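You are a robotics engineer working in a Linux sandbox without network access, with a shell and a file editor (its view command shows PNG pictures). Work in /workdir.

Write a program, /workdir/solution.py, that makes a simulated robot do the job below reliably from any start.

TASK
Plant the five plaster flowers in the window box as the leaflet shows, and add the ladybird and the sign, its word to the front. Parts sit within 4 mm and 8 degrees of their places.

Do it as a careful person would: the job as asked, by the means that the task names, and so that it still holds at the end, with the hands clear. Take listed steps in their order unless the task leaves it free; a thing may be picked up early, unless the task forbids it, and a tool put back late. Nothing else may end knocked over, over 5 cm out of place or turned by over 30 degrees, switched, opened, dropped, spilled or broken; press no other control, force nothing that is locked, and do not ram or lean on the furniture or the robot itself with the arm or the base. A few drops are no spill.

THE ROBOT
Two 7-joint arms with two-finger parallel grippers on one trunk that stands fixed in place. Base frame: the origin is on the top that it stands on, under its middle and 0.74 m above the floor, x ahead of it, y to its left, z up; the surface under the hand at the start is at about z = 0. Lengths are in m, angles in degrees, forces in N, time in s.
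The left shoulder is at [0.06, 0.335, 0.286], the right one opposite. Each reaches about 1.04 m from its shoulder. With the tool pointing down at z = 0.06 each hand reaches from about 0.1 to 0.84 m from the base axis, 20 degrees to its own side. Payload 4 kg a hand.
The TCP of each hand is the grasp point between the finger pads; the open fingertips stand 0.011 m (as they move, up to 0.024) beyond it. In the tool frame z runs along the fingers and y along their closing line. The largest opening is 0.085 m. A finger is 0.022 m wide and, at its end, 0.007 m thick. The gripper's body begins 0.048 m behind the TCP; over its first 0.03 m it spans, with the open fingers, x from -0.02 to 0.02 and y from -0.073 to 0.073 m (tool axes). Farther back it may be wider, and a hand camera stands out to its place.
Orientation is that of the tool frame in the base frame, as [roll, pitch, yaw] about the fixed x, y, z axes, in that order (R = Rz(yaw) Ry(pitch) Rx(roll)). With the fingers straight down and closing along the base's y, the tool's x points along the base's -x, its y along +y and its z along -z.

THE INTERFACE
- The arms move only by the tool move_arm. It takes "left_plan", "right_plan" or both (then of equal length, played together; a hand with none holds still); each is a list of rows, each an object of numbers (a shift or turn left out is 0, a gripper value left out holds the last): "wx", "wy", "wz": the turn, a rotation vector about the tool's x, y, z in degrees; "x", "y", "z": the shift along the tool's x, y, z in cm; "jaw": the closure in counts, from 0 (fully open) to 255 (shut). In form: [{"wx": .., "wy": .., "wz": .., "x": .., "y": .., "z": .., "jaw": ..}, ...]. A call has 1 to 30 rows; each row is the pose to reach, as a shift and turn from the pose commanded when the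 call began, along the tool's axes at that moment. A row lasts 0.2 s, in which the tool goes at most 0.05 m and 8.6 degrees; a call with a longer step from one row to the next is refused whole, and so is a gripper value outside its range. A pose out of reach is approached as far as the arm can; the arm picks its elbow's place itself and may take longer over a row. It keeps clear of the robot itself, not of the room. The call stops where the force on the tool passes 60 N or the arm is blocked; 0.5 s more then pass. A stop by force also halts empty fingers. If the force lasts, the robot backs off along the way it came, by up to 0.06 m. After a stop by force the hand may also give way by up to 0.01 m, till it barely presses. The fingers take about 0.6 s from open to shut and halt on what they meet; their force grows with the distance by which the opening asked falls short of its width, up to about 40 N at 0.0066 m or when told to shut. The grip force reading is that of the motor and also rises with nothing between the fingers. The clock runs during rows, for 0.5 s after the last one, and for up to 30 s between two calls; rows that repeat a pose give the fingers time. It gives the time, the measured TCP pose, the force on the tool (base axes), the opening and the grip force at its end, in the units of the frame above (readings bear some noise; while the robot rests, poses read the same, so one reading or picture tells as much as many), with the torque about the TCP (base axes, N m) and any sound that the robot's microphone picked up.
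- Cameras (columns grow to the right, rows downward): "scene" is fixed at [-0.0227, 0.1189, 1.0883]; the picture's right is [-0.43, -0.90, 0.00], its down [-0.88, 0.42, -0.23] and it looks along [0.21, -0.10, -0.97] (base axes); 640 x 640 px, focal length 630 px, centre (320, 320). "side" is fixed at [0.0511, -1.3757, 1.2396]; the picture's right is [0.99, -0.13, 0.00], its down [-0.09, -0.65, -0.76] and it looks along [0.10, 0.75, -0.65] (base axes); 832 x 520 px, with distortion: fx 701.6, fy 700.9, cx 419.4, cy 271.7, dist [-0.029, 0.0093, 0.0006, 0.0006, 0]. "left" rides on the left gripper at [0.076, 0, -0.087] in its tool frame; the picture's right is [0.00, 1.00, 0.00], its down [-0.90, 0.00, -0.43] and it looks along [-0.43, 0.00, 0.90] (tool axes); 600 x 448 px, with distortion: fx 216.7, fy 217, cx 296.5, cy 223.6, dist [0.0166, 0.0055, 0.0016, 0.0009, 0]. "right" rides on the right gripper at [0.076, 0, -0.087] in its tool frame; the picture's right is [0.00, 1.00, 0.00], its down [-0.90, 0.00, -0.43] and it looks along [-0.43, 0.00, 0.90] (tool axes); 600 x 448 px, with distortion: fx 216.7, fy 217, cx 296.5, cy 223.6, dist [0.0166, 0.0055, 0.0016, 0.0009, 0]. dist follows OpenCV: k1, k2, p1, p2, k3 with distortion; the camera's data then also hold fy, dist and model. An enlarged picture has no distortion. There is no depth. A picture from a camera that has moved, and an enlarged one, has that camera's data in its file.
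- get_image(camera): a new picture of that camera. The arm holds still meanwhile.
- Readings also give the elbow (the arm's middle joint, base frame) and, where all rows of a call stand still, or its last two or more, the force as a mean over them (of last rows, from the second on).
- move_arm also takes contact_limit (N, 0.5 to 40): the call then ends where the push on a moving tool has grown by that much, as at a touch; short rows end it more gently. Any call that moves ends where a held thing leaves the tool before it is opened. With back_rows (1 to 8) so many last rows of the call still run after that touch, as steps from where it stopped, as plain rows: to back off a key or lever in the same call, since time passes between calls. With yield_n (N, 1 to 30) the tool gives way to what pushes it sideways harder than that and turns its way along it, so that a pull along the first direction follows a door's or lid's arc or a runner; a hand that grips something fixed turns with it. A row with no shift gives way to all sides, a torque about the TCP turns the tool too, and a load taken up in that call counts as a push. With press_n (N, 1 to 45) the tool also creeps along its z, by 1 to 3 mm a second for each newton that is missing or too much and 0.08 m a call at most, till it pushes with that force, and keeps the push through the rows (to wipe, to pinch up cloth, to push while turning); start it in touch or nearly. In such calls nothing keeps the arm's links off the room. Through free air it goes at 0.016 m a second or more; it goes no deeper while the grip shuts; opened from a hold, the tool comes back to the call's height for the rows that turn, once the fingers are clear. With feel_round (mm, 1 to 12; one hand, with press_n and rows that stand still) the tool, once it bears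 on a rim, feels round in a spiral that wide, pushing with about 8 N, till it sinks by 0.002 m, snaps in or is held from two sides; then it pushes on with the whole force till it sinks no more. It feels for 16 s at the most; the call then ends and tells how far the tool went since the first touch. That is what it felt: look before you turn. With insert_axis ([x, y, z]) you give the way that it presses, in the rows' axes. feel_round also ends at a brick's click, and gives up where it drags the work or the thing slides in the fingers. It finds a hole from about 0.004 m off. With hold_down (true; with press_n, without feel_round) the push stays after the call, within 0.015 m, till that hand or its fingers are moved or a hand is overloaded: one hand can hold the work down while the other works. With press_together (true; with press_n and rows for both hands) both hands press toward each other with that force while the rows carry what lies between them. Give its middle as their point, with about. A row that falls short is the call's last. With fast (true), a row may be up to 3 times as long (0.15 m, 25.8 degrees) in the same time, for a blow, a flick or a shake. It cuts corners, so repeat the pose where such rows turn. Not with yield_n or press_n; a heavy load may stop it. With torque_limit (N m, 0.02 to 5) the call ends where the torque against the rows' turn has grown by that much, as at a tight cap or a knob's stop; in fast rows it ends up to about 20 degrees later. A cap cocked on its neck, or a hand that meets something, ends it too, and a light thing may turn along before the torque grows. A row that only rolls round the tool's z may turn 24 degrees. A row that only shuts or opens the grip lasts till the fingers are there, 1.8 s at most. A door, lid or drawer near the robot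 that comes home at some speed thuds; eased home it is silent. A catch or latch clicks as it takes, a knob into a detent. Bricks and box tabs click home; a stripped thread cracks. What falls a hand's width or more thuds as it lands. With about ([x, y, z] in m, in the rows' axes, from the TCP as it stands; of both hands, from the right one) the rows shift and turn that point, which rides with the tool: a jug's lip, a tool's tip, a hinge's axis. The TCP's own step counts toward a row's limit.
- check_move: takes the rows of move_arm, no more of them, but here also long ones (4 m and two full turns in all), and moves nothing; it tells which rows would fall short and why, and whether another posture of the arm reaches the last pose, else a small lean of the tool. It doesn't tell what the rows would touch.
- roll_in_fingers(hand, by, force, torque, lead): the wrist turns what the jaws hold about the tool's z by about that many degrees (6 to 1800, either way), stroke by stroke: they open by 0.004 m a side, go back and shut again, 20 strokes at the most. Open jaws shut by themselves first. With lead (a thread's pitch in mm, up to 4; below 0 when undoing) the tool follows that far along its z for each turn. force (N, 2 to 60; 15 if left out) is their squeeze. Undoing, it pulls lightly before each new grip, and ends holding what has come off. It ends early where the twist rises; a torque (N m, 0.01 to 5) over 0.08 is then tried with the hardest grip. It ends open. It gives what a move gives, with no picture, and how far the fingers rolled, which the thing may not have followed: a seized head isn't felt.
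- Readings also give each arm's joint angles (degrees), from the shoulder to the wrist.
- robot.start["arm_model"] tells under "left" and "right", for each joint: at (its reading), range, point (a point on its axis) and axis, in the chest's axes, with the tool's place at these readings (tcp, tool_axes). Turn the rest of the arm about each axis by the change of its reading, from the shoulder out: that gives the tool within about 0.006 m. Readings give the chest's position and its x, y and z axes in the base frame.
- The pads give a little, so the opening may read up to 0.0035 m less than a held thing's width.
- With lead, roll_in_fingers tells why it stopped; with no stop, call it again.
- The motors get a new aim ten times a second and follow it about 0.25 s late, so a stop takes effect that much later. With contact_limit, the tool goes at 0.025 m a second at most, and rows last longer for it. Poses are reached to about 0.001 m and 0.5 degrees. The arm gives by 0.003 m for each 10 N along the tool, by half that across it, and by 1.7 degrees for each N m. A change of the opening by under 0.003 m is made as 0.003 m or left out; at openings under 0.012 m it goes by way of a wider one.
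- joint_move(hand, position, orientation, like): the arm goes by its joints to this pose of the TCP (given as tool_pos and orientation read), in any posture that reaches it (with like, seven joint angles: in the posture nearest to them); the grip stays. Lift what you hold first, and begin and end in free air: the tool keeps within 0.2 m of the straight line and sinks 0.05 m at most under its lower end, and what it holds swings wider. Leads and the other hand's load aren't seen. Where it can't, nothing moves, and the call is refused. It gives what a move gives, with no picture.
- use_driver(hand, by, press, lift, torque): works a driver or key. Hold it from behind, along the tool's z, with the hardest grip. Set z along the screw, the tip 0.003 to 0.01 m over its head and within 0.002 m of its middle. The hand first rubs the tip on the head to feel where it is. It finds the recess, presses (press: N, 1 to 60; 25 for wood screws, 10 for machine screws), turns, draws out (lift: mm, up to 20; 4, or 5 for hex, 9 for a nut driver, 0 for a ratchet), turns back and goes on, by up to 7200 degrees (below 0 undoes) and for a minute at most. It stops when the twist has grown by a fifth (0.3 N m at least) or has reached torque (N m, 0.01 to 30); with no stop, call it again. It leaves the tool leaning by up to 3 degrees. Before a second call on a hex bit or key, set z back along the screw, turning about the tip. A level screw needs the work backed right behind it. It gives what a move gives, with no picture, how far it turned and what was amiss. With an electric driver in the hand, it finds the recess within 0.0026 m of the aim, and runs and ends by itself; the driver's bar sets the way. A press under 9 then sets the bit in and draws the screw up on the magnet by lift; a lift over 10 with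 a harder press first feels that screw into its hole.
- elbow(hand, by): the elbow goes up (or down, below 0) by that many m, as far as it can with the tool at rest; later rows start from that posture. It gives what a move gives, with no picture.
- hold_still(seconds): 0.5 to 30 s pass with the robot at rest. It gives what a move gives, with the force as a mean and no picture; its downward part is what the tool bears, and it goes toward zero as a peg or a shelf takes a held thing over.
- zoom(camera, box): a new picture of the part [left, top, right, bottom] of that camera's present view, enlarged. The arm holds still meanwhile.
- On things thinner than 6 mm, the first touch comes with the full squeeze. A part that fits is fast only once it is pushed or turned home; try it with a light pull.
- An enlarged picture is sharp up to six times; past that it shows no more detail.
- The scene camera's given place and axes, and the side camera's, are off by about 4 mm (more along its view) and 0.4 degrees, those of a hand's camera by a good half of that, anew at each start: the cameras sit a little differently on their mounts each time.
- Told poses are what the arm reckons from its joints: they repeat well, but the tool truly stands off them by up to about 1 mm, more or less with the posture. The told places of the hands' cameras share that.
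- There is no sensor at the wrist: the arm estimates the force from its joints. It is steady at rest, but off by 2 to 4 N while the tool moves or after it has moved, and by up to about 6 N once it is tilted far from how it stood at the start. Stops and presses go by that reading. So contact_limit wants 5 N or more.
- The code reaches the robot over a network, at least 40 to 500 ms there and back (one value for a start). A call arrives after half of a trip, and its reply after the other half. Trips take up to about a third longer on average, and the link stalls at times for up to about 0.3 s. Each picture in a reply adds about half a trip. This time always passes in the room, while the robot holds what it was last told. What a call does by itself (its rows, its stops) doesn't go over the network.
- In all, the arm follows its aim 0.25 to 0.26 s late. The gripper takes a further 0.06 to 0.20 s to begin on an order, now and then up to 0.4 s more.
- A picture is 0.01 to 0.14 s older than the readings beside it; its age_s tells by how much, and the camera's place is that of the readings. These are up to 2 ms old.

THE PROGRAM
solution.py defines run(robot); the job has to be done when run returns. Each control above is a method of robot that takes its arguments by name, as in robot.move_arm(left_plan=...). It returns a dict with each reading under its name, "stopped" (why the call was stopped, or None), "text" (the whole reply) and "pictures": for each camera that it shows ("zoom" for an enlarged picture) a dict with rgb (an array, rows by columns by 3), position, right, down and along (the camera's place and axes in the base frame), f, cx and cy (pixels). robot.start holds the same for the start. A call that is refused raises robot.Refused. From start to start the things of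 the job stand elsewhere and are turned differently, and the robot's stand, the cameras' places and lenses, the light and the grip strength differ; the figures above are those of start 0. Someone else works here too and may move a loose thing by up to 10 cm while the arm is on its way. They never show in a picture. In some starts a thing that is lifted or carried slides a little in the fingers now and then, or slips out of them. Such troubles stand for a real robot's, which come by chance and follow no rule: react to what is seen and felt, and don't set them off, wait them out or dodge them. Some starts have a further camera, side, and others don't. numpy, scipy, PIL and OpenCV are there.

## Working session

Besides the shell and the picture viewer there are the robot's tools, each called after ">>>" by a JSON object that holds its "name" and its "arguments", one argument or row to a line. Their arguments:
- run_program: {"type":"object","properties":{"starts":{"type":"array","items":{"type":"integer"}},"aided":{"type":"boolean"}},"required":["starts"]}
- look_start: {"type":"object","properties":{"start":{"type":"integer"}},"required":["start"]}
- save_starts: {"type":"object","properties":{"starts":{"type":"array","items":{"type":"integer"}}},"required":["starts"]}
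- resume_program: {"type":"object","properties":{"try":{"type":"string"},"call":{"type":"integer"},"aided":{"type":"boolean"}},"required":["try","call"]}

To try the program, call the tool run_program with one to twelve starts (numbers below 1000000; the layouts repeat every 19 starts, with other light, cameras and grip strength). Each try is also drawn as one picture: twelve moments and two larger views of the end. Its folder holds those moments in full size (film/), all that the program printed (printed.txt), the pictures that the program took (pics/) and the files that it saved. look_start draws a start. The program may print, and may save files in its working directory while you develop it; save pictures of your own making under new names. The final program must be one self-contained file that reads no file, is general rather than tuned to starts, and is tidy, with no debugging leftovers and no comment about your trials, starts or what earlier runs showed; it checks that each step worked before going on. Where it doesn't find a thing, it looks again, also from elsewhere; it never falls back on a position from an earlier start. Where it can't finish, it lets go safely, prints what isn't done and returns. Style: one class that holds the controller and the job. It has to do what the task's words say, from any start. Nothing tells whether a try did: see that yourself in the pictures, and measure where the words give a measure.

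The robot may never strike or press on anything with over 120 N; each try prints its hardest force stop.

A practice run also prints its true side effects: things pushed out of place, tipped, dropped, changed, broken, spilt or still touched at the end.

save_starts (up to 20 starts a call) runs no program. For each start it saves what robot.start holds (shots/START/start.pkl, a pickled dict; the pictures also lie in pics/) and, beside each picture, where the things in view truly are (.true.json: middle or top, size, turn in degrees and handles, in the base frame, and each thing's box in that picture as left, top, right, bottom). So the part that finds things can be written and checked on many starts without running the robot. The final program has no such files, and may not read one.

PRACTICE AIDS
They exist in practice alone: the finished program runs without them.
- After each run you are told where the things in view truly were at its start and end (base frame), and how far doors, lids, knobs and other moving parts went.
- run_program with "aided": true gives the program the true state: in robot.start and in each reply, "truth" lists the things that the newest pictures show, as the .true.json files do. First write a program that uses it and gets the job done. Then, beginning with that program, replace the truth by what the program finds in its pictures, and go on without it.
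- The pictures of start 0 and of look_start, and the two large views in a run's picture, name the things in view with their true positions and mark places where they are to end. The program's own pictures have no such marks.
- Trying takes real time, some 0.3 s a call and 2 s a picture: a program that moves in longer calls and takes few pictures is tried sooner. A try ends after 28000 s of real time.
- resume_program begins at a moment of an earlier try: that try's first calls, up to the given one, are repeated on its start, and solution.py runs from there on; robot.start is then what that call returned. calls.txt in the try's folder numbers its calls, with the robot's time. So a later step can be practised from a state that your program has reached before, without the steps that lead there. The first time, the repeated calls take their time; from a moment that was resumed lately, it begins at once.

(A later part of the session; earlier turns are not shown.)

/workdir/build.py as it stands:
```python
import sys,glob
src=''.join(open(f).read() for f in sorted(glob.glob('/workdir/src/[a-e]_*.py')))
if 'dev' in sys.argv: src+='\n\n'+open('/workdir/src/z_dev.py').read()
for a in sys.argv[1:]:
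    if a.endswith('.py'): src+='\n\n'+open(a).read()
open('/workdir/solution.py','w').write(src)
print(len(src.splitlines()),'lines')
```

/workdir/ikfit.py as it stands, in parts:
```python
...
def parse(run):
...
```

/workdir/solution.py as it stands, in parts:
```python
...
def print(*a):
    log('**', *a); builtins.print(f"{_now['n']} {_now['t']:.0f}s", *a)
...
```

```bash
cd /workdir && n=$(grep -n "left the fingers" runs/035_start102/log.txt | head -1 | cut -d: -f1); sed -n "$((n-18)),$((n+75))p" runs/035_start102/log.txt | sed 's/ q \[[^]]*\]//; s/  */ /g' | cut -c1-170
```

```text
 355 806.9 done purple bud (-0.6 -0.2 -0.4 | 0.2 0.5 -0.1)
 355 806.9 ===== blue star x 60 cpu 47
 355 806.9 plan 0.48 ('right', '[480.8 -283.7 29.8 y27.3 lean0.0]', 'w 38 tight 0.00')
 356 812.5 jm l [335.3 380.4 360.2] [179.9, -0.2, 0.2] F [0.2, -0.7, -2.4] w 55.8 0.1
 357 815.8 jm r [ 481.1 -283.6 214.5] [-179.8, 0.2, 27.2] F [0.3, -2.3, 2.3] w 35.1 0.1
 358 818.0 mv r [ 480.3 -283.7 99.6] [-179.8, 0.1, 27.2] F [-0.2, 0.2, 0.9] w 35.1 0.1
 359 818.0 measure blue star True [479.1 -280.3 0.0 y63.3 lean0.0] (0.8 1.0 0.0 | 0.0 0.0 0.0) [1.0, 1.0, 1.0, 1.0]
 360 819.9 jaw r [ 480.4 -283.7 99.9] [-179.8, 0.1, 27.2] F [-0.1, 0.3, 1.0] w 51.9 0.1
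 361 823.9 feel r [ 480.1 -282.8 30.1] [-179.8, 0.1, 27.2] F [0.6, 1.4, 2.9] w 51.9 0.1
 362 825.9 jaw r [ 480.1 -282.8 30.2] [-179.8, 0.1, 27.2] F [0.6, 1.4, 3.3] w 38.6 19.9
 363 827.2 mv r [ 480.2 -282.5 40.1] [-179.8, 0.1, 27.2] F [-0.2, -1.0, -2.3] w 38.6 20.2
 364 828.6 mv r [ 480.2 -282.7 100.2] [-179.8, 0.1, 27.2] F [0.2, -1.0, -0.2] w 38.6 19.6
 364 828.6 plan 0.06 ('right', '[294.5 106.9 149.7 y51.4 lean0.1]', 'w 39 tight 0.00')
 365 830.5 mv r [ 480.2 -282.2 215.8] [-179.8, 0.1, 27.2] F [-0.6, 0.0, -1.1] w 38.2 19.8
 366 832.4 jm r [ 479.5 -210.6 217.6] [179.9, 0.3, 31.6] F [0.9, -2.7, 1.1] w 33.1 0.2 heard: thud stopped (right hand): the held thing left the tool; the commanded pose 
 367 833.6 jaw r [ 479.2 -211.1 217.6] [-180.0, 0.2, 31.5] F [0.6, -1.8, 0.8] w 28.1 0.0
 368 834.8 jaw r [ 479.2 -211.1 217.6] [-180.0, 0.2, 31.5] F [0.9, -2.0, 0.8] w 23.0 0.2
 369 836.2 jaw r [ 479.2 -211.1 217.6] [-180.0, 0.2, 31.5] F [0.8, -1.8, 0.9] w 51.9 0.0
 369 836.2 ** blue star: it has left the fingers
 371 836.2 scan right ['blue star[446.4 -129.9 21.3 y-137.1 lean0.0]'] missing []
 371 836.2 plan 36.07 ('right', '[447.1 -139.4 25.5 y-101.1 lean45.0]', 'w 38 tight 0.00')
 372 844.2 jm r [ 438.6 -181.2 229.9] [179.9, 45.0, -101.3] F [-1.3, 0.6, 1.8] w 51.9 0.0
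 373 846.8 mv r [ 438.6 -181.2 77.8] [-180.0, 45.0, -101.2] F [3.6, -0.9, 2.7] w 51.9 0.1
 374 846.8 measure blue star True [446.8 -127.2 21.3 y-136.8 lean0.0] (-2.2 1.7 0.0 | -0.0 0.0 -0.3) [0.26, 0.27, 0.76, 0.76, 1.0, 1.0, 1.0, 1.0]
 375 850.5 jaw r [ 438.4 -181.1 77.7] [-180.0, 45.0, -101.2] F [3.7, -0.9, 2.8] w 51.9 0.1
 376 854.6 feel r [ 447.5 -136.2 25.5] [179.9, 45.0, -100.7] F [-0.1, -0.9, 2.6] w 51.9 0.0
 377 856.6 jaw r [ 447.6 -136.4 25.7] [180.0, 45.0, -100.7] F [-0.2, -0.7, 2.7] w 37.8 20.0
 378 857.8 mv r [ 446.8 -136.7 35.6] [-180.0, 45.0, -100.6] F [1.8, 0.2, 0.6] w 37.8 19.8
 379 859.2 mv r [ 439.2 -178.6 78.3] [180.0, 45.0, -100.7] F [0.8, -0.1, 1.4] w 37.8 20.1
 379 859.2 plan inf None
 379 859.2 plan 0.68 ('right', '[444.2 -144.6 29.0 y-90.0 lean47.0]', 'w 38 tight 0.45')
 380 862.0 mv r [ 439.6 -178.2 230.7] [-180.0, 45.0, -100.6] F [-0.2, -0.7, 1.2] w 37.8 19.9
 381 869.3 jm r [ 444.4 -100.6 218.9] [-180.0, -46.8, -90.2] F [-0.4, -2.2, 1.3] w 37.8 20.1
 382 871.7 mv r [ 444.2 -101. 79.6] [-180.0, -46.8, -90.2] F [0.9, -0.1, 2.0] w 37.8 20.5
 383 875.1 feel r [ 444.1 -144.4 38.7] [-180.0, -46.8, -90.2] F [1.6, 0.1, 1.7] w 37.8 19.9
 384 878.2 feel r [ 444. -144.7 26.4] [-180.0, -46.8, -90.2] F [0.0, -2.3, 3.4] w 37.8 19.4 stopped in row 11 (right hand): TOUCH
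 384 878.2 LOWER True off (-2.0 1.7 -0.0 | -0.3 -0.0 -0.0) early 0.0
 385 879.6 jaw r [ 444. -144.7 26.4] [-180.0, -46.8, -90.2] F [-0.1, -2.1, 2.5] w 51.5 0.0
 386 881.0 mv r [ 444.3 -144.3 39. ] [-179.9, -46.8, -90.2] F [-0.6, -1.6, -0.2] w 51.5 0.1
 387 882.7 mv r [ 444.3 -100.3 80.1] [-180.0, -46.8, -90.2] F [1.4, -1.8, 0.8] w 51.5 0.1
 390 882.7 scan right ['blue star[438.0 -148.6 17.6 y-0.3 lean90.0]'] missing []
 390 882.7 plan 14.82 ('right', '[437.9 -174.1 27.1 y-90.3 lean45.0]', 'w 41 tight 0.68')
 391 890.9 mv r [ 444.6 -100.5 207.3] [-179.9, -46.8, -90.2] F [-1.1, -0.3, -1.3] w 51.5 0.2
 392 896.8 jm r [ 437.7 -217.1 218.9] [-179.9, 44.9, -90.4] F [-1.4, 0.2, 1.7] w 51.5 0.1
 393 899.1 mv r [ 438. -216.5 79.4] [-179.9, 45.0, -90.3] F [-1.4, 1.8, 1.8] w 51.5 0.0
 394 899.1 measure blue star True [438.4 -147.8 17.6 y-0.5 lean90.0] (0.1 0.3 -0.8 | 0.2 -0.1 0.0) [0.81, 0.8, 0.78, 0.76, 0.99, 0.99, 0.99, 0.99]
 395 903.5 jaw r [ 438. -216.4 79.4] [-179.9, 44.9, -90.3] F [-1.6, 1.6, 1.7] w 55.0 0.0
 396 907.6 feel r [ 438.1 -173.1 27.4] [-179.9, 45.0, -90.4] F [-1.2, -0.9, 5.0] w 55.0 0.0
 397 909.3 jaw r [ 438.2 -173.2 27.5] [-179.9, 44.9, -90.3] F [-0.8, -0.9, 4.8] w 41.3 20.1
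 398 910.6 mv r [ 438.2 -173. 36.6] [-179.9, 44.9, -90.3] F [0.2, -1.2, 1.0] w 41.3 20.1
 399 912.2 mv r [ 438.1 -216.3 79.8] [-179.9, 44.9, -90.3] F [0.6, 0.6, 0.2] w 41.3 20.3
 399 912.2 plan 1.79 ('right', '[282.8 109.2 144.9 y-2.7 lean45.1]', 'w 41 tight 1.66')
 399 912.2 plan 10.21 ('right', '[366.4 -207.1 25.4 y120.0 lean45.1]', 'w 41 tight 0.00')
 400 914.7 mv r [ 438.3 -216. 220. ] [-179.9, 44.9, -90.3] F [-1.7, -0.2, 0.2] w 41.3 19.9
 401 926.4 jm r [ 387.8 -243.6 221.8] [-179.7, -44.9, 119.6] F [-0.6, -0.6, 0.9] w 41.3 20.0
 402 929.1 mv r [ 387.6 -244.1 77.7] [179.9, -45.2, 119.9] F [-2.2, -1.8, 3.4] w 41.3 19.6
 403 932.4 feel r [ 366.2 -207.5 35.2] [179.9, -45.2, 119.9] F [0.6, -3.0, 1.4] w 41.3 19.9
 404 935.2 feel r [ 366.3 -207.6 24.9] [179.9, -45.2, 119.9] F [0.1, -3.0, 1.7] w 41.3 19.8 stopped in row 10 (right hand): TOUCH
 404 935.2 LOWER True off (-0.3 0.4 -0.5 | -0.1 -0.1 -0.2) early 0.0
 405 936.6 jaw r [ 366.2 -207.6 24.8] [179.9, -45.2, 119.9] F [0.0, -2.8, 1.2] w 55.0 0.0
 406 937.8 mv r [ 366.3 -207.6 35.2] [179.9, -45.1, 119.9] F [-2.0, -2.1, -0.8] w 55.0 0.1
 407 939.2 mv r [ 387.8 -243.7 77.7] [179.9, -45.1, 119.9] F [-1.4, -0.8, 2.3] w 55.0 0.1
 409 939.2 scan right ['blue star[362.1 -199.2 -0.0 y65.6 lean0.0]'] missing []
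 409 939.2 plan 0.15 ('right', '[362.3 -196.7 29.8 y173.6 lean0.0]', 'w 38 tight 0.00')
 410 944.7 mv r [ 387.4 -243.9 207.6] [179.9, -45.1, 119.9] F [-1.4, -0.6, -1.1] w 55.0 0.0
 411 947.5 jm r [ 361.8 -196.2 215.1] [-179.9, 0.1, 173.8] F [-1.3, -1.1, -1.0] w 55.0 0.0
 412 949.7 mv r [ 362.4 -196.6 99.6] [-179.9, 0.0, 173.7] F [-0.7, -0.2, 2.0] w 55.0 0.2
 413 949.7 measure blue star True [361.2 -198.8 -0.0 y65.5 lean0.0] (0.0 1.0 0.0 | 0.0 0.0 -0.1) [0.78, 0.77, 0.81, 0.78, 1.0, 1.0, 1.0, 1.0]
 414 953.5 jaw r [ 362.5 -196.7 99.8] [-179.9, 0.0, 173.7] F [-0.7, -0.4, 2.1] w 51.9 0.1
 415 957.6 feel r [ 361.2 -196.3 29.4] [-179.9, 0.0, 173.7] F [-0.8, -1.6, 2.4] w 51.9 0.0
 416 959.4 jaw r [ 361.4 -196.2 29.5] [-179.9, 0.0, 173.7] F [-0.8, -1.5, 2.8] w 38.6 20.1
 417 960.6 mv r [ 361.4 -196.4 39.6] [-179.9, 0.0, 173.6] F [0.3, -0.4, -1.4] w 38.6 19.9
 418 962.3 mv r [ 361.4 -196.3 99.9] [-179.9, 0.1, 173.7] F [-1.4, 0.0, -1.1] w 38.6 20.4
 418 962.3 plan 0.10 ('right', '[294.8 110.2 149.0 y123.4 lean0.1]', 'w 39 tight 0.00')
 419 964.3 mv r [ 361.8 -196.5 214.8] [-179.9, 0.1, 173.6] F [0.1, -0.1, -2.5] w 38.6 19.8
 420 969.8 jm r [294.5 110.2 225.3] [179.9, -0.1, 123.6] F [2.1, -3.3, 0.4] w 38.6 20.2
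 421 971.0 mv r [294.7 110.1 225.2] [179.9, -0.1, 123.6] F [2.1, -3.0, 0.1] w 38.6 19.8
 422 971.0 loose blue star
 422 971.0 load (0.4 -0.7 -0.0 | -0.1 -0.0 -1.1) tool axes (0.1 -0.7 -0.0 | 0.1 0.0 -1.1) [0.95, 0.93, 0.97, 0.96, 0.95, 0.96, 0.96]
 422 971.0 place [292.0 109.5 119.5 y87.4 lean0.3] planter [312.3 48.3 0.0 y87.4 lean0.0] rel (0.3 1.0 0.5 | -0.3 -0.2 -0.0) [0.97, 0.96]
 423 975.3 feel r [293.4 110.3 165. ] [179.9, 0.0, 124.6] F [0.6, -2.4, 2.0] w 38.6 20.6
 424 979.3 feel r [293.3 111.5 148.8] [179.7, -0.2, 124.6] F [-1.2, -1.1, 0.1] w 38.6 20.1 stopped in row 16 (right hand): TOUCH
 424 979.3 LOWER True off (1.1 0.1 -0.3 | 0.1 -0.2 0.1) early 0.0
 425 979.3 stands True [0.81]
 426 981.3 jaw r [293.3 110.2 148.7] [179.7, -0.2, 124.6] F [-1.2, -0.5, -1.4] w 52.6 0.0
 427 982.7 mv r [293.2 110.8 165. ] [179.7, -0.2, 124.6] F [0.9, -1.0, 1.6] w 52.6 0.0
 428 984.3 mv r [292.6 109.7 224.8] [179.7, -0.2, 124.6] F [-1.0, 0.1, -0.1] w 52.6 0.1
 429 984.3 measure blue star True [292.5 109.9 119.5 y87.9 lean0.3] (0.4 -0.4 -0.0 | 0.0 -0.0 0.4) [1.0, 1.0, 1.0, 1.0]
 429 984.3 done blue star (0.7 0.6 0.5 | -0.3 -0.2 0.4)
 429 984.3 ===== red rose x 0 cpu 68
 429 984.3 plan 0.55 ('left', '[203.5 -270.4 29.8 y80.8 lean0.0]', 'w 39 tight 0.00')
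 430 988.8 jm r [ 450.9 -274.4 309.2] [179.5, 0.3, 62.4] F [2.0, 1.4, 1.5] w 52.6 0.1
 431 992.2 jm r [ 255.7 -530.5 360. ] [-180.0, 0.2, -0.1] F [0.8, -0.9, 0.4] w 52.6 0.0
 432 997.5 jm l [447.6 75.6 326.1] [-179.8, -0.7, 40.0] F [1.5, 1.8, -2.0] w 55.8 0.1
```

```bash
cd /workdir && python build.py && python lint.py; grep -nE "open\(|pickle|imwrite|import os|truth|TODO|debug|start [0-9]" solution.py; python -c "import ast;t=ast.parse(open('solution.py').read());print([n.name for n in t.body if isinstance(n,ast.ClassDef)])"; cp solution.py final_036.py; md5sum solution.py
```

```text
1664 lines
unused top ['run']
unused methods ['__init__']
no docstring ['frame', 'raised', 'heading', 'halfway', 'wrap', 'circle', 'oblong', 'make_head', 'make_stem', 'project', 'sample', 'other', 'arm_model', 'run', '__init__', 'note', 'angles', 'boxes', 'jaws', 'gripping', 'joint_move', 'park', 'missing', 'run']
['WindowBox']
64d23bab933a59b7aa8128be1809a2e6  solution.py
```

>>> {"name": "run_program", "arguments": {
  "starts": [1000,1001,1002,1003,1004,1005,1006,1007,1008,1009,1010,1011]
}}

```text
start 1000: the program ran to its end; ended at 762 s after 378 calls; force stops 0; side effects: none; picture: runs/036_start1000/film.png
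truly, at the start (base frame, m): plaster planter middle [0.331, 0.018, 0.023], turned -90.0 degrees; short stem middle [0.312, 0.296, 0.052], turned -87.0 degrees; leaf pair middle [0.098, -0.049, 0.007], turned 64.0 degrees; yellow daisy head middle [0.137, -0.237, 0.011], turned -179.0 degrees; medium stem middle [0.409, 0.267, 0.065], turned -87.0 degrees; leaf pair middle [0.209, -0.162, 0.007], turned -155.0 degrees; purple bud head middle [0.353, -0.212, 0.012], turned 171.0 degrees; long stem middle [0.405, 0.336, 0.078], turned -87.0 degrees; leaf pair middle [0.146, 0.024, 0.007], turned -90.0 degrees; red rose head middle [0.606, -0.192, 0.012], turned 70.0 degrees; medium stem middle [0.355, 0.333, 0.065], turned -87.0 degrees; leaf pair middle [0.164, 0.157, 0.007], turned 11.0 degrees; blue star flower head middle [0.219, -0.321, 0.011], turned 24.0 degrees; short stem middle [0.36, 0.264, 0.052], turned -87.0 degrees; leaf pair middle [0.478, -0.317, 0.007], turned 115.0 degrees; pink daisy head middle [0.556, -0.323, 0.011], turned 172.0 degrees
truly, at the end (base frame, m): plaster planter middle [0.331, 0.018, 0.023], turned -90.0 degrees; short stem middle [0.354, -0.102, 0.06], turned -164.0 degrees; leaf pair middle [0.354, -0.103, 0.075], turned -54.0 degrees; yellow daisy head middle [0.352, 0.138, 0.104], turned -150.0 degrees; medium stem middle [0.353, 0.078, 0.073], turned -103.0 degrees; leaf pair middle [0.354, 0.018, 0.075], turned -55.0 degrees; purple bud head middle [0.352, 0.08, 0.131], turned -90.0 degrees; long stem middle [0.353, 0.018, 0.086], turned 180.0 degrees; leaf pair middle [0.353, 0.138, 0.075], turned -55.0 degrees; red rose head middle [0.355, 0.019, 0.157], turned -90.0 degrees; medium stem middle [0.353, -0.042,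 0.073], turned -103.0 degrees; leaf pair middle [0.354, -0.041, 0.075], turned -55.0 degrees; blue star flower head middle [0.351, -0.041, 0.13], turned 54.0 degrees; short stem middle [0.353, 0.138, 0.06], turned -104.0 degrees; leaf pair middle [0.353, 0.078, 0.075], turned 126.0 degrees; pink daisy head middle [0.353, -0.102, 0.104], turned -149.0 degrees
The window box is planted.

start 1001: the program ran to its end; ended at 809 s after 384 calls; force stops 0; side effects: none; picture: runs/036_start1001/film.png
truly, at the start (base frame, m): plaster planter middle [0.343, 0.041, 0.023], turned -88.0 degrees; short stem middle [0.278, 0.325, 0.052], turned -89.0 degrees; leaf pair middle [0.459, 0.12, 0.007], turned -133.0 degrees; yellow daisy head middle [0.079, -0.233, 0.011], turned 129.0 degrees; medium stem middle [0.374, 0.292, 0.065], turned -89.0 degrees; leaf pair middle [0.228, 0.198, 0.007], turned 132.0 degrees; purple bud head middle [0.406, -0.273, 0.012], turned -14.0 degrees; long stem middle [0.372, 0.362, 0.078], turned -89.0 degrees; leaf pair middle [0.487, 0.024, 0.007], turned 57.0 degrees; red rose head middle [0.129, -0.029, 0.012], turned 9.0 degrees; medium stem middle [0.322, 0.361, 0.065], turned -89.0 degrees; leaf pair middle [0.148, 0.083, 0.007], turned -173.0 degrees; blue star flower head middle [0.479, -0.069, 0.011], turned -137.0 degrees; short stem middle [0.324, 0.291, 0.052], turned -89.0 degrees; leaf pair middle [0.234, -0.204, 0.007], turned 100.0 degrees; pink daisy head middle [0.397, -0.338, 0.011], turned 94.0 degrees
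truly, at the end (base frame, m): plaster planter middle [0.343, 0.041, 0.023], turned -88.0 degrees; short stem middle [0.369, -0.078, 0.06], turned 152.0 degrees; leaf pair middle [0.364, 0.101, 0.075], turned 126.0 degrees; yellow daisy head middle [0.362, 0.161, 0.104], turned 152.0 degrees; medium stem middle [0.364, 0.102, 0.073], turned -163.0 degrees; leaf pair middle [0.362, 0.162, 0.075], turned 127.0 degrees; purple bud head middle [0.363, 0.104, 0.131], turned -89.0 degrees; long stem middle [0.365, 0.042, 0.086], turned -103.0 degrees; leaf pair middle [0.369, -0.079, 0.075], turned -53.0 degrees; red rose head middle [0.368, 0.043, 0.157], turned -88.0 degrees; medium stem middle [0.367, -0.018, 0.073], turned 166.0 degrees; leaf pair middle [0.367, -0.018, 0.075], turned -54.0 degrees; blue star flower head middle [0.421, -0.072, 0.018], turned -158.0 degrees; short stem middle [0.362, 0.162, 0.06], turned -132.0 degrees; leaf pair middle [0.365, 0.041, 0.075], turned 124.0 degrees; pink daisy head middle [0.369, -0.078, 0.104], turned 92.0 degrees
leaf pair: it has to come in otherwise than was thought
leaf pair: it has to come in otherwise than was thought
blue star: it has left the fingers
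blue star: it is out of reach
blue star: it is out of reach
blue star: it is out of reach
blue star: it is out of reach
Not in place: blue star

start 1002: the program ran to its end; ended at 958 s after 430 calls; force stops 0; side effects: none; picture: runs/036_start1002/film.png
truly, at the start (base frame, m): plaster planter middle [0.294, 0.152, 0.023], turned -87.0 degrees; short stem middle [0.289, 0.505, 0.052], turned -116.0 degrees; leaf pair middle [0.051, 0.459, 0.007], turned 165.0 degrees; yellow daisy head middle [0.066, 0.136, 0.011], turned -48.0 degrees; medium stem middle [0.359, 0.431, 0.065], turned -116.0 degrees; leaf pair middle [0.076, -0.068, 0.007], turned 132.0 degrees; purple bud head middle [0.422, 0.081, 0.012], turned -83.0 degrees; long stem middle [0.39, 0.494, 0.078], turned -116.0 degrees; leaf pair middle [0.174, 0.299, 0.007], turned -63.0 degrees; red rose head middle [0.429, 0.014, 0.012], turned 44.0 degrees; medium stem middle [0.345, 0.516, 0.065], turned -116.0 degrees; leaf pair middle [0.404, 0.228, 0.007], turned -65.0 degrees; blue star flower head middle [0.123, 0.015, 0.011], turned -146.0 degrees; short stem middle [0.314, 0.453, 0.052], turned -116.0 degrees; leaf pair middle [0.421, -0.077, 0.007], turned 150.0 degrees; pink daisy head middle [0.042, 0.226, 0.011], turned 140.0 degrees
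truly, at the end (base frame, m): plaster planter middle [0.294, 0.152, 0.023], turned -87.0 degrees; short stem middle [0.309, 0.273, 0.06], turned -132.0 degrees; leaf pair middle [0.323, 0.033, 0.075], turned -56.0 degrees; yellow daisy head middle [0.31, 0.273, 0.104], turned -146.0 degrees; medium stem middle [0.313, 0.213, 0.073], turned -116.0 degrees; leaf pair middle [0.319, 0.093, 0.075], turned 128.0 degrees; purple bud head middle [0.312, 0.215, 0.131], turned -87.0 degrees; long stem middle [0.316, 0.153, 0.086], turned 169.0 degrees; leaf pair middle [0.309, 0.272, 0.075], turned -52.0 degrees; red rose head middle [0.317, 0.154, 0.157], turned -87.0 degrees; medium stem middle [0.319, 0.093, 0.073], turned -132.0 degrees; leaf pair middle [0.312, 0.213, 0.075], turned -52.0 degrees; blue star flower head middle [0.317, 0.092, 0.13], turned 129.0 degrees; short stem middle [0.323, 0.033, 0.06], turned -132.0 degrees; leaf pair middle [0.315, 0.153, 0.075], turned 128.0 degrees; pink daisy head middle [0.322, 0.033, 0.104], turned 34.0 degrees
ladybird: the fingers did not get hold of it
ladybird: it is not where it was
leaf pair: it has to come in otherwise than was thought
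leaf pair: it lies otherwise than was thought
pink daisy: it has to come in otherwise than was thought
red rose: it did not go in
The window box is planted.

start 1003: the program ran to its end; ended at 802 s after 389 calls; force stops 0; side effects: none; picture: runs/036_start1003/film.png
truly, at the start (base frame, m): plaster planter middle [0.353, 0.074, 0.023], turned 96.0 degrees; short stem middle [0.335, 0.408, 0.052], turned -100.0 degrees; leaf pair middle [0.086, 0.122, 0.007], turned -142.0 degrees; yellow daisy head middle [0.234, -0.249, 0.011], turned 76.0 degrees; medium stem middle [0.423, 0.357, 0.065], turned -100.0 degrees; leaf pair middle [0.199, 0.231, 0.007], turned -161.0 degrees; purple bud head middle [0.602, -0.12, 0.012], turned -154.0 degrees; long stem middle [0.435, 0.426, 0.078], turned -100.0 degrees; leaf pair middle [0.228, 0.109, 0.007], turned 110.0 degrees; red rose head middle [0.365, -0.239, 0.012], turned 34.0 degrees; medium stem middle [0.386, 0.435, 0.065], turned -100.0 degrees; leaf pair middle [0.481, -0.122, 0.007], turned 89.0 degrees; blue star flower head middle [0.116, -0.125, 0.011], turned -32.0 degrees; short stem middle [0.374, 0.366, 0.052], turned -100.0 degrees; leaf pair middle [0.137, -0.028, 0.007], turned 144.0 degrees; pink daisy head middle [0.535, -0.175, 0.011], turned 76.0 degrees
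truly, at the end (base frame, m): plaster planter middle [0.353, 0.074, 0.023], turned 96.0 degrees; short stem middle [0.317, 0.191, 0.06], turned -113.0 degrees; leaf pair middle [0.344, -0.047, 0.075], turned 132.0 degrees; yellow daisy head middle [0.344, -0.048, 0.104], turned 36.0 degrees; medium stem middle [0.337, 0.012, 0.073], turned -175.0 degrees; leaf pair middle [0.325, 0.132, 0.075], turned 131.0 degrees; purple bud head middle [0.339, 0.01, 0.131], turned 95.0 degrees; long stem middle [0.331, 0.072, 0.086], turned 148.0 degrees; leaf pair middle [0.318, 0.192, 0.075], turned 131.0 degrees; red rose head middle [0.329, 0.07, 0.157], turned 97.0 degrees; medium stem middle [0.325, 0.131, 0.073], turned 157.0 degrees; leaf pair middle [0.331, 0.072, 0.075], turned -49.0 degrees; blue star flower head middle [0.324, 0.133, 0.13], turned 24.0 degrees; short stem middle [0.344, -0.047, 0.06], turned -173.0 degrees; leaf pair middle [0.338, 0.012, 0.075], turned 131.0 degrees; pink daisy head middle [0.318, 0.191, 0.104], turned 96.0 degrees
yellow daisy: it is not where it was
The window box is planted.

start 1004: the program ran to its end; ended at 734 s after 374 calls; force stops 0; side effects: none; picture: runs/036_start1004/film.png
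truly, at the start (base frame, m): plaster planter middle [0.355, -0.009, 0.023], turned -92.0 degrees; short stem middle [0.286, 0.265, 0.052], turned -83.0 degrees; leaf pair middle [0.221, -0.031, 0.007], turned -39.0 degrees; yellow daisy head middle [0.346, -0.221, 0.011], turned -116.0 degrees; medium stem middle [0.384, 0.243, 0.065], turned -83.0 degrees; leaf pair middle [0.468, 0.156, 0.007], turned 59.0 degrees; purple bud head middle [0.297, -0.416, 0.012], turned 153.0 degrees; long stem middle [0.375, 0.312, 0.078], turned -83.0 degrees; leaf pair middle [0.452, -0.031, 0.007], turned -67.0 degrees; red rose head middle [0.035, -0.11, 0.012], turned 100.0 degrees; medium stem middle [0.326, 0.306, 0.065], turned -83.0 degrees; leaf pair middle [0.223, 0.111, 0.007], turned -51.0 degrees; blue star flower head middle [0.437, -0.306, 0.011], turned -167.0 degrees; short stem middle [0.335, 0.236, 0.052], turned -83.0 degrees; leaf pair middle [0.106, -0.008, 0.007], turned -72.0 degrees; pink daisy head middle [0.17, -0.182, 0.011], turned -110.0 degrees
truly, at the end (base frame, m): plaster planter middle [0.355, -0.009, 0.023], turned -92.0 degrees; short stem middle [0.373, -0.13, 0.06], turned -166.0 degrees; leaf pair middle [0.377, -0.01, 0.075], turned 123.0 degrees; yellow daisy head middle [0.382, 0.11, 0.104], turned -92.0 degrees; medium stem middle [0.379, 0.05, 0.073], turned -122.0 degrees; leaf pair middle [0.375, -0.07, 0.075], turned 123.0 degrees; purple bud head middle [0.379, 0.052, 0.131], turned -92.0 degrees; long stem middle [0.377, -0.01, 0.086], turned -166.0 degrees; leaf pair middle [0.382, 0.11, 0.075], turned -57.0 degrees; red rose head middle [0.379, -0.009, 0.157], turned -92.0 degrees; medium stem middle [0.375, -0.07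, 0.073], turned 178.0 degrees; leaf pair middle [0.38, 0.05, 0.075], turned -57.0 degrees; blue star flower head middle [0.376, -0.071, 0.13], turned -164.0 degrees; short stem middle [0.381, 0.11, 0.06], turned -121.0 degrees; leaf pair middle [0.373, -0.13, 0.075], turned 124.0 degrees; pink daisy head middle [0.373, -0.13, 0.104], turned -92.0 degrees
The window box is planted.

start 1005: the program ran to its end; ended at 779 s after 395 calls; force stops 0; side effects: none; picture: runs/036_start1005/film.png
truly, at the start (base frame, m): plaster planter middle [0.312, 0.053, 0.023], turned 93.0 degrees; short stem middle [0.389, 0.315, 0.052], turned -99.0 degrees; leaf pair middle [0.087, 0.199, 0.007], turned 174.0 degrees; yellow daisy head middle [0.458, 0.048, 0.011], turned 118.0 degrees; medium stem middle [0.477, 0.265, 0.065], turned -99.0 degrees; leaf pair middle [0.199, 0.256, 0.007], turned -169.0 degrees; purple bud head middle [0.245, -0.141, 0.012], turned 15.0 degrees; long stem middle [0.489, 0.334, 0.078], turned -99.0 degrees; leaf pair middle [0.408, -0.269, 0.007], turned 50.0 degrees; red rose head middle [0.266, -0.324, 0.012], turned -117.0 degrees; medium stem middle [0.44, 0.342, 0.065], turned -99.0 degrees; leaf pair middle [0.472, -0.043, 0.007], turned -102.0 degrees; blue star flower head middle [0.189, 0.135, 0.011], turned 85.0 degrees; short stem middle [0.428, 0.273, 0.052], turned -99.0 degrees; leaf pair middle [0.097, 0.036, 0.007], turned 97.0 degrees; pink daisy head middle [0.492, -0.208, 0.011], turned -123.0 degrees
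truly, at the end (base frame, m): plaster planter middle [0.312, 0.053, 0.023], turned 93.0 degrees; short stem middle [0.284, 0.172, 0.06], turned -147.0 degrees; leaf pair middle [0.287, 0.112, 0.075], turned -54.0 degrees; yellow daisy head middle [0.296, -0.068, 0.104], turned 152.0 degrees; medium stem middle [0.292, -0.008, 0.073], turned -104.0 degrees; leaf pair middle [0.292, -0.007, 0.075], turned 127.0 degrees; purple bud head middle [0.294, -0.01, 0.131], turned 93.0 degrees; long stem middle [0.29, 0.052, 0.086], turned -147.0 degrees; leaf pair middle [0.29, 0.053, 0.075], turned 126.0 degrees; red rose head middle [0.288, 0.05, 0.157], turned 93.0 degrees; medium stem middle [0.287, 0.112, 0.073], turned -134.0 degrees; leaf pair middle [0.295, -0.067, 0.075], turned 127.0 degrees; blue star flower head middle [0.287, 0.114, 0.13], turned 20.0 degrees; short stem middle [0.295, -0.068, 0.06], turned -102.0 degrees; leaf pair middle [0.285, 0.172, 0.075], turned 126.0 degrees; pink daisy head middle [0.284, 0.172, 0.104], turned 153.0 degrees
leaf pair: it has to come in otherwise than was thought
The window box is planted.

start 1006: the program ran to its end; ended at 832 s after 412 calls; force stops 0; side effects: none; picture: runs/036_start1006/film.png
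truly, at the start (base frame, m): plaster planter middle [0.35, 0.048, 0.023], turned -92.0 degrees; short stem middle [0.318, 0.331, 0.052], turned -66.0 degrees; leaf pair middle [0.121, 0.184, 0.007], turned 170.0 degrees; yellow daisy head middle [0.218, -0.13, 0.011], turned 158.0 degrees; medium stem middle [0.419, 0.337, 0.065], turned -66.0 degrees; leaf pair middle [0.16, -0.069, 0.007], turned -171.0 degrees; purple bud head middle [0.464, -0.134, 0.012], turned 54.0 degrees; long stem middle [0.391, 0.401, 0.078], turned -66.0 degrees; leaf pair middle [0.374, -0.153, 0.007], turned 108.0 degrees; red rose head middle [0.437, -0.296, 0.012], turned -122.0 degrees; medium stem middle [0.345, 0.381, 0.065], turned -66.0 degrees; leaf pair middle [0.374, -0.321, 0.007], turned 86.0 degrees; blue star flower head middle [0.121, -0.23, 0.011], turned 27.0 degrees; short stem middle [0.373, 0.317, 0.052], turned -66.0 degrees; leaf pair middle [0.238, -0.023, 0.007], turned -119.0 degrees; pink daisy head middle [0.227, 0.113, 0.011], turned 63.0 degrees
truly, at the end (base frame, m): plaster planter middle [0.35, 0.048, 0.023], turned -92.0 degrees; short stem middle [0.367, -0.072, 0.06], turned -78.0 degrees; leaf pair middle [0.369, -0.012, 0.075], turned 123.0 degrees; yellow daisy head middle [0.378, 0.167, 0.104], turned -152.0 degrees; medium stem middle [0.375, 0.107, 0.073], turned -47.0 degrees; leaf pair middle [0.372, 0.047, 0.075], turned 122.0 degrees; purple bud head middle [0.374, 0.109, 0.131], turned -93.0 degrees; long stem middle [0.372, 0.048, 0.086], turned -76.0 degrees; leaf pair middle [0.375, 0.107, 0.075], turned 123.0 degrees; red rose head middle [0.374, 0.048, 0.157], turned -92.0 degrees; medium stem middle [0.37, -0.012, 0.073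], turned -92.0 degrees; leaf pair middle [0.377, 0.167, 0.075], turned 122.0 degrees; blue star flower head middle [0.368, -0.011, 0.13], turned 52.0 degrees; short stem middle [0.378, 0.167, 0.06], turned -33.0 degrees; leaf pair middle [0.368, -0.073, 0.075], turned 122.0 degrees; pink daisy head middle [0.368, -0.072, 0.104], turned -32.0 degrees
ladybird: the fingers did not get hold of it
ladybird: it is not where it was
leaf pair: it does not sit right
The window box is planted.

start 1007: the program ran to its end; ended at 797 s after 377 calls; force stops 0; side effects: none; picture: runs/036_start1007/film.png
truly, at the start (base frame, m): plaster planter middle [0.319, -0.056, 0.023], turned -85.0 degrees; short stem middle [0.373, 0.19, 0.052], turned -87.0 degrees; leaf pair middle [0.351, 0.306, 0.007], turned -163.0 degrees; yellow daisy head middle [0.477, -0.196, 0.011], turned -93.0 degrees; medium stem middle [0.469, 0.16, 0.065], turned -87.0 degrees; leaf pair middle [0.204, 0.143, 0.007], turned 6.0 degrees; purple bud head middle [0.543, -0.322, 0.012], turned 13.0 degrees; long stem middle [0.466, 0.23, 0.078], turned -87.0 degrees; leaf pair middle [0.088, 0.124, 0.007], turned -165.0 degrees; red rose head middle [0.143, -0.409, 0.012], turned -28.0 degrees; medium stem middle [0.416, 0.227, 0.065], turned -87.0 degrees; leaf pair middle [0.433, -0.261, 0.007], turned 177.0 degrees; blue star flower head middle [0.137, -0.161, 0.011], turned 169.0 degrees; short stem middle [0.419, 0.157, 0.052], turned -87.0 degrees; leaf pair middle [0.263, -0.299, 0.007], turned -90.0 degrees; pink daisy head middle [0.442, -0.317, 0.011], turned 15.0 degrees
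truly, at the end (base frame, m): plaster planter middle [0.319, -0.056, 0.023], turned -85.0 degrees; short stem middle [0.353, -0.174, 0.06], turned -129.0 degrees; leaf pair middle [0.353, -0.174, 0.075], turned 130.0 degrees; yellow daisy head middle [0.329, 0.066, 0.104], turned -24.0 degrees; medium stem middle [0.336, 0.006, 0.073], turned -160.0 degrees; leaf pair middle [0.336, 0.005, 0.075], turned -50.0 degrees; purple bud head middle [0.335, 0.008, 0.131], turned -84.0 degrees; long stem middle [0.341, -0.054, 0.086], turned -99.0 degrees; leaf pair middle [0.347, -0.114, 0.075], turned 130.0 degrees; red rose head middle [0.343, -0.052, 0.157], turned -83.0 degrees; medium stem middle [0.347, -0.114, 0.073], turned -144.0 degrees; leaf pair middle [0.33, 0.066, 0.075], turned 131.0 degrees; blue star flower head middle [0.345, -0.114, 0.13], turned 131.0 degrees; short stem middle [0.33, 0.066, 0.06], turned -115.0 degrees; leaf pair middle [0.34, -0.054, 0.075], turned -49.0 degrees; pink daisy head middle [0.353, -0.174, 0.104], turned 35.0 degrees
The window box is planted.

start 1008: the program ran to its end; ended at 750 s after 398 calls; force stops 0; side effects: none; picture: runs/036_start1008/film.png
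truly, at the start (base frame, m): plaster planter middle [0.304, -0.02, 0.023], turned -89.0 degrees; short stem middle [0.273, 0.264, 0.052], turned -68.0 degrees; leaf pair middle [0.085, -0.03, 0.007], turned 112.0 degrees; yellow daisy head middle [0.173, -0.073, 0.011], turned -116.0 degrees; medium stem middle [0.374, 0.267, 0.065], turned -68.0 degrees; leaf pair middle [0.011, -0.094, 0.007], turned 46.0 degrees; purple bud head middle [0.192, -0.219, 0.012], turned -124.0 degrees; long stem middle [0.348, 0.332, 0.078], turned -68.0 degrees; leaf pair middle [0.422, 0.102, 0.007], turned 150.0 degrees; red rose head middle [0.171, -0.408, 0.012], turned 110.0 degrees; medium stem middle [0.302, 0.313, 0.065], turned -68.0 degrees; leaf pair middle [0.41, -0.16, 0.007], turned 91.0 degrees; blue star flower head middle [0.237, -0.312, 0.011], turned -164.0 degrees; short stem middle [0.328, 0.248, 0.052], turned -68.0 degrees; leaf pair middle [0.078, 0.118, 0.007], turned -27.0 degrees; pink daisy head middle [0.282, -0.233, 0.011], turned -168.0 degrees
truly, at the end (base frame, m): plaster planter middle [0.304, -0.02, 0.023], turned -89.0 degrees; short stem middle [0.329, -0.139, 0.06], turned -163.0 degrees; leaf pair middle [0.329, -0.139, 0.075], turned 126.0 degrees; yellow daisy head middle [0.323, 0.1, 0.104], turned -29.0 degrees; medium stem middle [0.324, 0.041, 0.073], turned -133.0 degrees; leaf pair middle [0.323, 0.1, 0.075], turned 126.0 degrees; purple bud head middle [0.323, 0.043, 0.131], turned -89.0 degrees; long stem middle [0.326, -0.019, 0.086], turned -163.0 degrees; leaf pair middle [0.325, -0.019, 0.075], turned 126.0 degrees; red rose head middle [0.328, -0.018, 0.157], turned -88.0 degrees; medium stem middle [0.327, -0.079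, 0.073], turned -151.0 degrees; leaf pair middle [0.327, -0.08, 0.075], turned 126.0 degrees; blue star flower head middle [0.328, -0.081, 0.13], turned -161.0 degrees; short stem middle [0.323, 0.1, 0.06], turned -74.0 degrees; leaf pair middle [0.324, 0.041, 0.075], turned -54.0 degrees; pink daisy head middle [0.328, -0.14, 0.104], turned -149.0 degrees
The window box is planted.

start 1009: the program ran to its end; ended at 781 s after 413 calls; force stops 0; side effects: none; picture: runs/036_start1009/film.png
truly, at the start (base frame, m): plaster planter middle [0.345, 0.092, 0.023], turned -89.0 degrees; short stem middle [0.322, 0.364, 0.052], turned -91.0 degrees; leaf pair middle [0.458, 0.187, 0.007], turned -132.0 degrees; yellow daisy head middle [0.366, -0.14, 0.011], turned -135.0 degrees; medium stem middle [0.416, 0.327, 0.065], turned -91.0 degrees; leaf pair middle [0.199, 0.172, 0.007], turned -88.0 degrees; purple bud head middle [0.574, -0.25, 0.012], turned -142.0 degrees; long stem middle [0.417, 0.397, 0.078], turned -91.0 degrees; leaf pair middle [0.075, 0.208, 0.007], turned -60.0 degrees; red rose head middle [0.094, -0.036, 0.012], turned 79.0 degrees; medium stem middle [0.367, 0.398, 0.065], turned -91.0 degrees; leaf pair middle [0.463, -0.087, 0.007], turned -99.0 degrees; blue star flower head middle [0.459, -0.193, 0.011], turned -142.0 degrees; short stem middle [0.366, 0.328, 0.052], turned -91.0 degrees; leaf pair middle [0.217, -0.036, 0.007], turned -63.0 degrees; pink daisy head middle [0.248, 0.157, 0.011], turned -81.0 degrees
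truly, at the end (base frame, m): plaster planter middle [0.345, 0.092, 0.023], turned -89.0 degrees; short stem middle [0.368, -0.027, 0.06], turned -121.0 degrees; leaf pair middle [0.366, 0.212, 0.075], turned -54.0 degrees; yellow daisy head middle [0.366, 0.213, 0.104], turned -90.0 degrees; medium stem middle [0.367, 0.153, 0.073], turned -104.0 degrees; leaf pair middle [0.369, -0.027, 0.075], turned 125.0 degrees; purple bud head middle [0.366, 0.155, 0.131], turned -89.0 degrees; long stem middle [0.367, 0.093, 0.086], turned -105.0 degrees; leaf pair middle [0.368, 0.033, 0.075], turned 125.0 degrees; red rose head middle [0.369, 0.094, 0.157], turned -90.0 degrees; medium stem middle [0.368, 0.033, 0.073], turned -134.0 degrees; leaf pair middle [0.367, 0.153, 0.075], turned 126.0 degrees; blue star flower head middle [0.369, 0.033, 0.13], turned -89.0 degrees; short stem middle [0.366, 0.213, 0.06], turned -121.0 degrees; leaf pair middle [0.367, 0.092, 0.075], turned -54.0 degrees; pink daisy head middle [0.369, -0.026, 0.104], turned -149.0 degrees
medium stem: it has left the fingers
leaf pair: it has to come in otherwise than was thought
leaf pair: it has to come in otherwise than was thought
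purple bud: the fingers did not get hold of it
purple bud: it is not where it was
The window box is planted.

start 1010: the program ran to its end; ended at 750 s after 377 calls; force stops 0; side effects: none; picture: runs/036_start1010/film.png
truly, at the start (base frame, m): plaster planter middle [0.356, -0.084, 0.023], turned -91.0 degrees; short stem middle [0.22, 0.225, 0.052], turned -112.0 degrees; leaf pair middle [0.465, -0.18, 0.007], turned 45.0 degrees; yellow daisy head middle [0.241, -0.237, 0.011], turned 173.0 degrees; medium stem middle [0.296, 0.158, 0.065], turned -112.0 degrees; leaf pair middle [0.474, -0.081, 0.007], turned -98.0 degrees; purple bud head middle [0.512, -0.363, 0.012], turned -32.0 degrees; long stem middle [0.322, 0.223, 0.078], turned -112.0 degrees; leaf pair middle [0.162, -0.095, 0.007], turned -88.0 degrees; red rose head middle [0.153, -0.276, 0.012], turned 155.0 degrees; medium stem middle [0.275, 0.241, 0.065], turned -112.0 degrees; leaf pair middle [0.229, 0.024, 0.007], turned 168.0 degrees; blue star flower head middle [0.243, -0.307, 0.011], turned 105.0 degrees; short stem middle [0.249, 0.176, 0.052], turned -112.0 degrees; leaf pair middle [0.38, -0.452, 0.007], turned -165.0 degrees; pink daisy head middle [0.146, -0.169, 0.011], turned 123.0 degrees
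truly, at the end (base frame, m): plaster planter middle [0.356, -0.084, 0.023], turned -91.0 degrees; short stem middle [0.376, -0.204, 0.06], turned 152.0 degrees; leaf pair middle [0.38, 0.036, 0.075], turned 124.0 degrees; yellow daisy head middle [0.38, 0.036, 0.104], turned -151.0 degrees; medium stem middle [0.379, -0.024, 0.073], turned -164.0 degrees; leaf pair middle [0.376, -0.204, 0.075], turned -56.0 degrees; purple bud head middle [0.378, -0.022, 0.131], turned -91.0 degrees; long stem middle [0.378, -0.084, 0.086], turned -89.0 degrees; leaf pair middle [0.378, -0.084, 0.075], turned -56.0 degrees; red rose head middle [0.379, -0.083, 0.157], turned -93.0 degrees; medium stem middle [0.377, -0.145, 0.073], turned 141.0 degrees; leaf pair middle [0.379, -0.024, 0.075], turned 124.0 degrees; blue star flower head middle [0.376, -0.143, 0.13], turned 53.0 degrees; short stem middle [0.38, 0.036, 0.06], turned -57.0 degrees; leaf pair middle [0.377, -0.145, 0.075], turned -56.0 degrees; pink daisy head middle [0.376, -0.204, 0.104], turned 149.0 degrees
leaf pair: it has to come in otherwise than was thought
The window box is planted.

start 1011: the program ran to its end; ended at 781 s after 392 calls; force stops 0; side effects: none; picture: runs/036_start1011/film.png
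truly, at the start (base frame, m): plaster planter middle [0.376, 0.032, 0.023], turned -95.0 degrees; short stem middle [0.353, 0.336, 0.052], turned -76.0 degrees; leaf pair middle [0.071, 0.203, 0.007], turned 119.0 degrees; yellow daisy head middle [0.23, -0.214, 0.011], turned -69.0 degrees; medium stem middle [0.454, 0.326, 0.065], turned -76.0 degrees; leaf pair middle [0.478, 0.134, 0.007], turned 104.0 degrees; purple bud head middle [0.449, -0.351, 0.012], turned 143.0 degrees; long stem middle [0.437, 0.394, 0.078], turned -76.0 degrees; leaf pair middle [0.215, 0.298, 0.007], turned -174.0 degrees; red rose head middle [0.402, -0.17, 0.012], turned 124.0 degrees; medium stem middle [0.388, 0.381, 0.065], turned -76.0 degrees; leaf pair middle [0.178, -0.315, 0.007], turned 146.0 degrees; blue star flower head middle [0.52, -0.24, 0.011], turned -76.0 degrees; short stem middle [0.406, 0.314, 0.052], turned -76.0 degrees; leaf pair middle [0.439, -0.259, 0.007], turned -43.0 degrees; pink daisy head middle [0.148, 0.009, 0.011], turned -54.0 degrees
truly, at the end (base frame, m): plaster planter middle [0.376, 0.032, 0.023], turned -95.0 degrees; short stem middle [0.388, -0.09, 0.06], turned -155.0 degrees; leaf pair middle [0.402, 0.09, 0.075], turned -60.0 degrees; yellow daisy head middle [0.407, 0.149, 0.104], turned -34.0 degrees; medium stem middle [0.402, 0.09, 0.073], turned -67.0 degrees; leaf pair middle [0.388, -0.09, 0.075], turned -60.0 degrees; purple bud head middle [0.402, 0.092, 0.131], turned -95.0 degrees; long stem middle [0.397, 0.03, 0.086], turned -169.0 degrees; leaf pair middle [0.393, -0.029, 0.075], turned 120.0 degrees; red rose head middle [0.4, 0.031, 0.157], turned -94.0 degrees; medium stem middle [0.393, -0.03, 0.073], turned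 -98.0 degrees; leaf pair middle [0.408, 0.15, 0.075], turned -60.0 degrees; blue star flower head middle [0.395, -0.03, 0.13], turned -95.0 degrees; short stem middle [0.407, 0.15, 0.06], turned -111.0 degrees; leaf pair middle [0.397, 0.03, 0.075], turned -60.0 degrees; pink daisy head middle [0.388, -0.09, 0.104], turned 25.0 degrees
leaf pair: the fingers did not get hold of it
leaf pair: it is not where it was
The window box is planted.
```

View /workdir/runs/036_start1001/film.png

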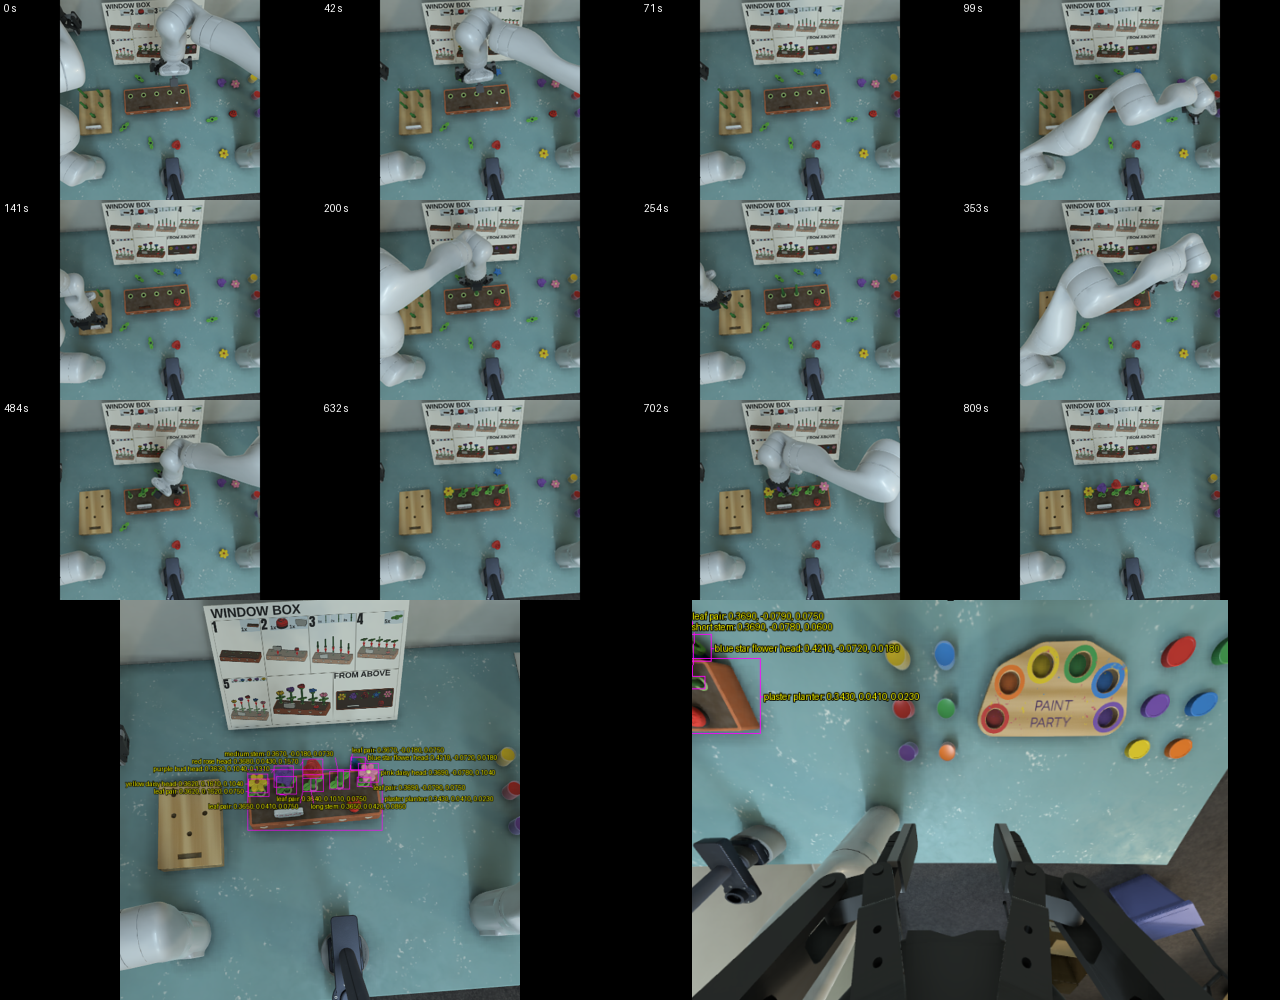

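```bash
cd /workdir; ls runs/036_start1001/ ; ls runs/036_start1001/pics | grep png | tail -22; tail -50 runs/036_start1001/calls.txt | cut -c1-150
```

```text
calls.txt
film
film.png
pics
printed.txt
solution.py
362_zoom.png
365_right.png
370_zoom.png
374_zoom.png
383_zoom.png
387_right.png
391_zoom.png
394_zoom.png
403_right.png
404_zoom.png
405_zoom.png
407_right.png
408_zoom.png
409_zoom.png
413_zoom.png
423_zoom.png
426_right.png
430_zoom.png
431_right.png
432_zoom.png
433_right.png
434_zoom.png
335 694.4 s zoom
336 698.3 s move_arm
337 702.1 s move_arm
338 702.4 s get_image
339 703.8 s move_arm
340 705.1 s move_arm
341 706.8 s move_arm
342 707.0 s zoom
343 720.8 s joint_move
344 723.1 s move_arm
345 723.4 s zoom
346 725.2 s move_arm
347 729.2 s move_arm
348 730.3 s move_arm
349 731.4 s move_arm
350 732.8 s move_arm
351 734.0 s move_arm
352 735.1 s move_arm
353 736.4 s move_arm
354 736.6 s get_image
355 737.1 s zoom
356 739.2 s zoom
357 745.5 s get_image
358 745.8 s zoom
359 748.1 s zoom
360 756.4 s move_arm
361 758.7 s joint_move
362 761.0 s move_arm
363 761.2 s zoom
364 762.8 s move_arm
365 766.7 s move_arm
366 768.1 s move_arm
367 769.3 s move_arm
368 770.6 s move_arm
369 772.6 s move_arm
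370 777.3 s joint_move
371 778.5 s move_arm
372 778.8 s zoom
373 782.6 s move_arm
374 786.2 s move_arm
375 786.4 s get_image
376 788.0 s move_arm
377 789.4 s move_arm
378 790.7 s move_arm
379 791.0 s zoom
380 791.7 s get_image
381 792.1 s zoom
382 798.2 s get_image
383 798.5 s zoom
384 809.0 s joint_move
```

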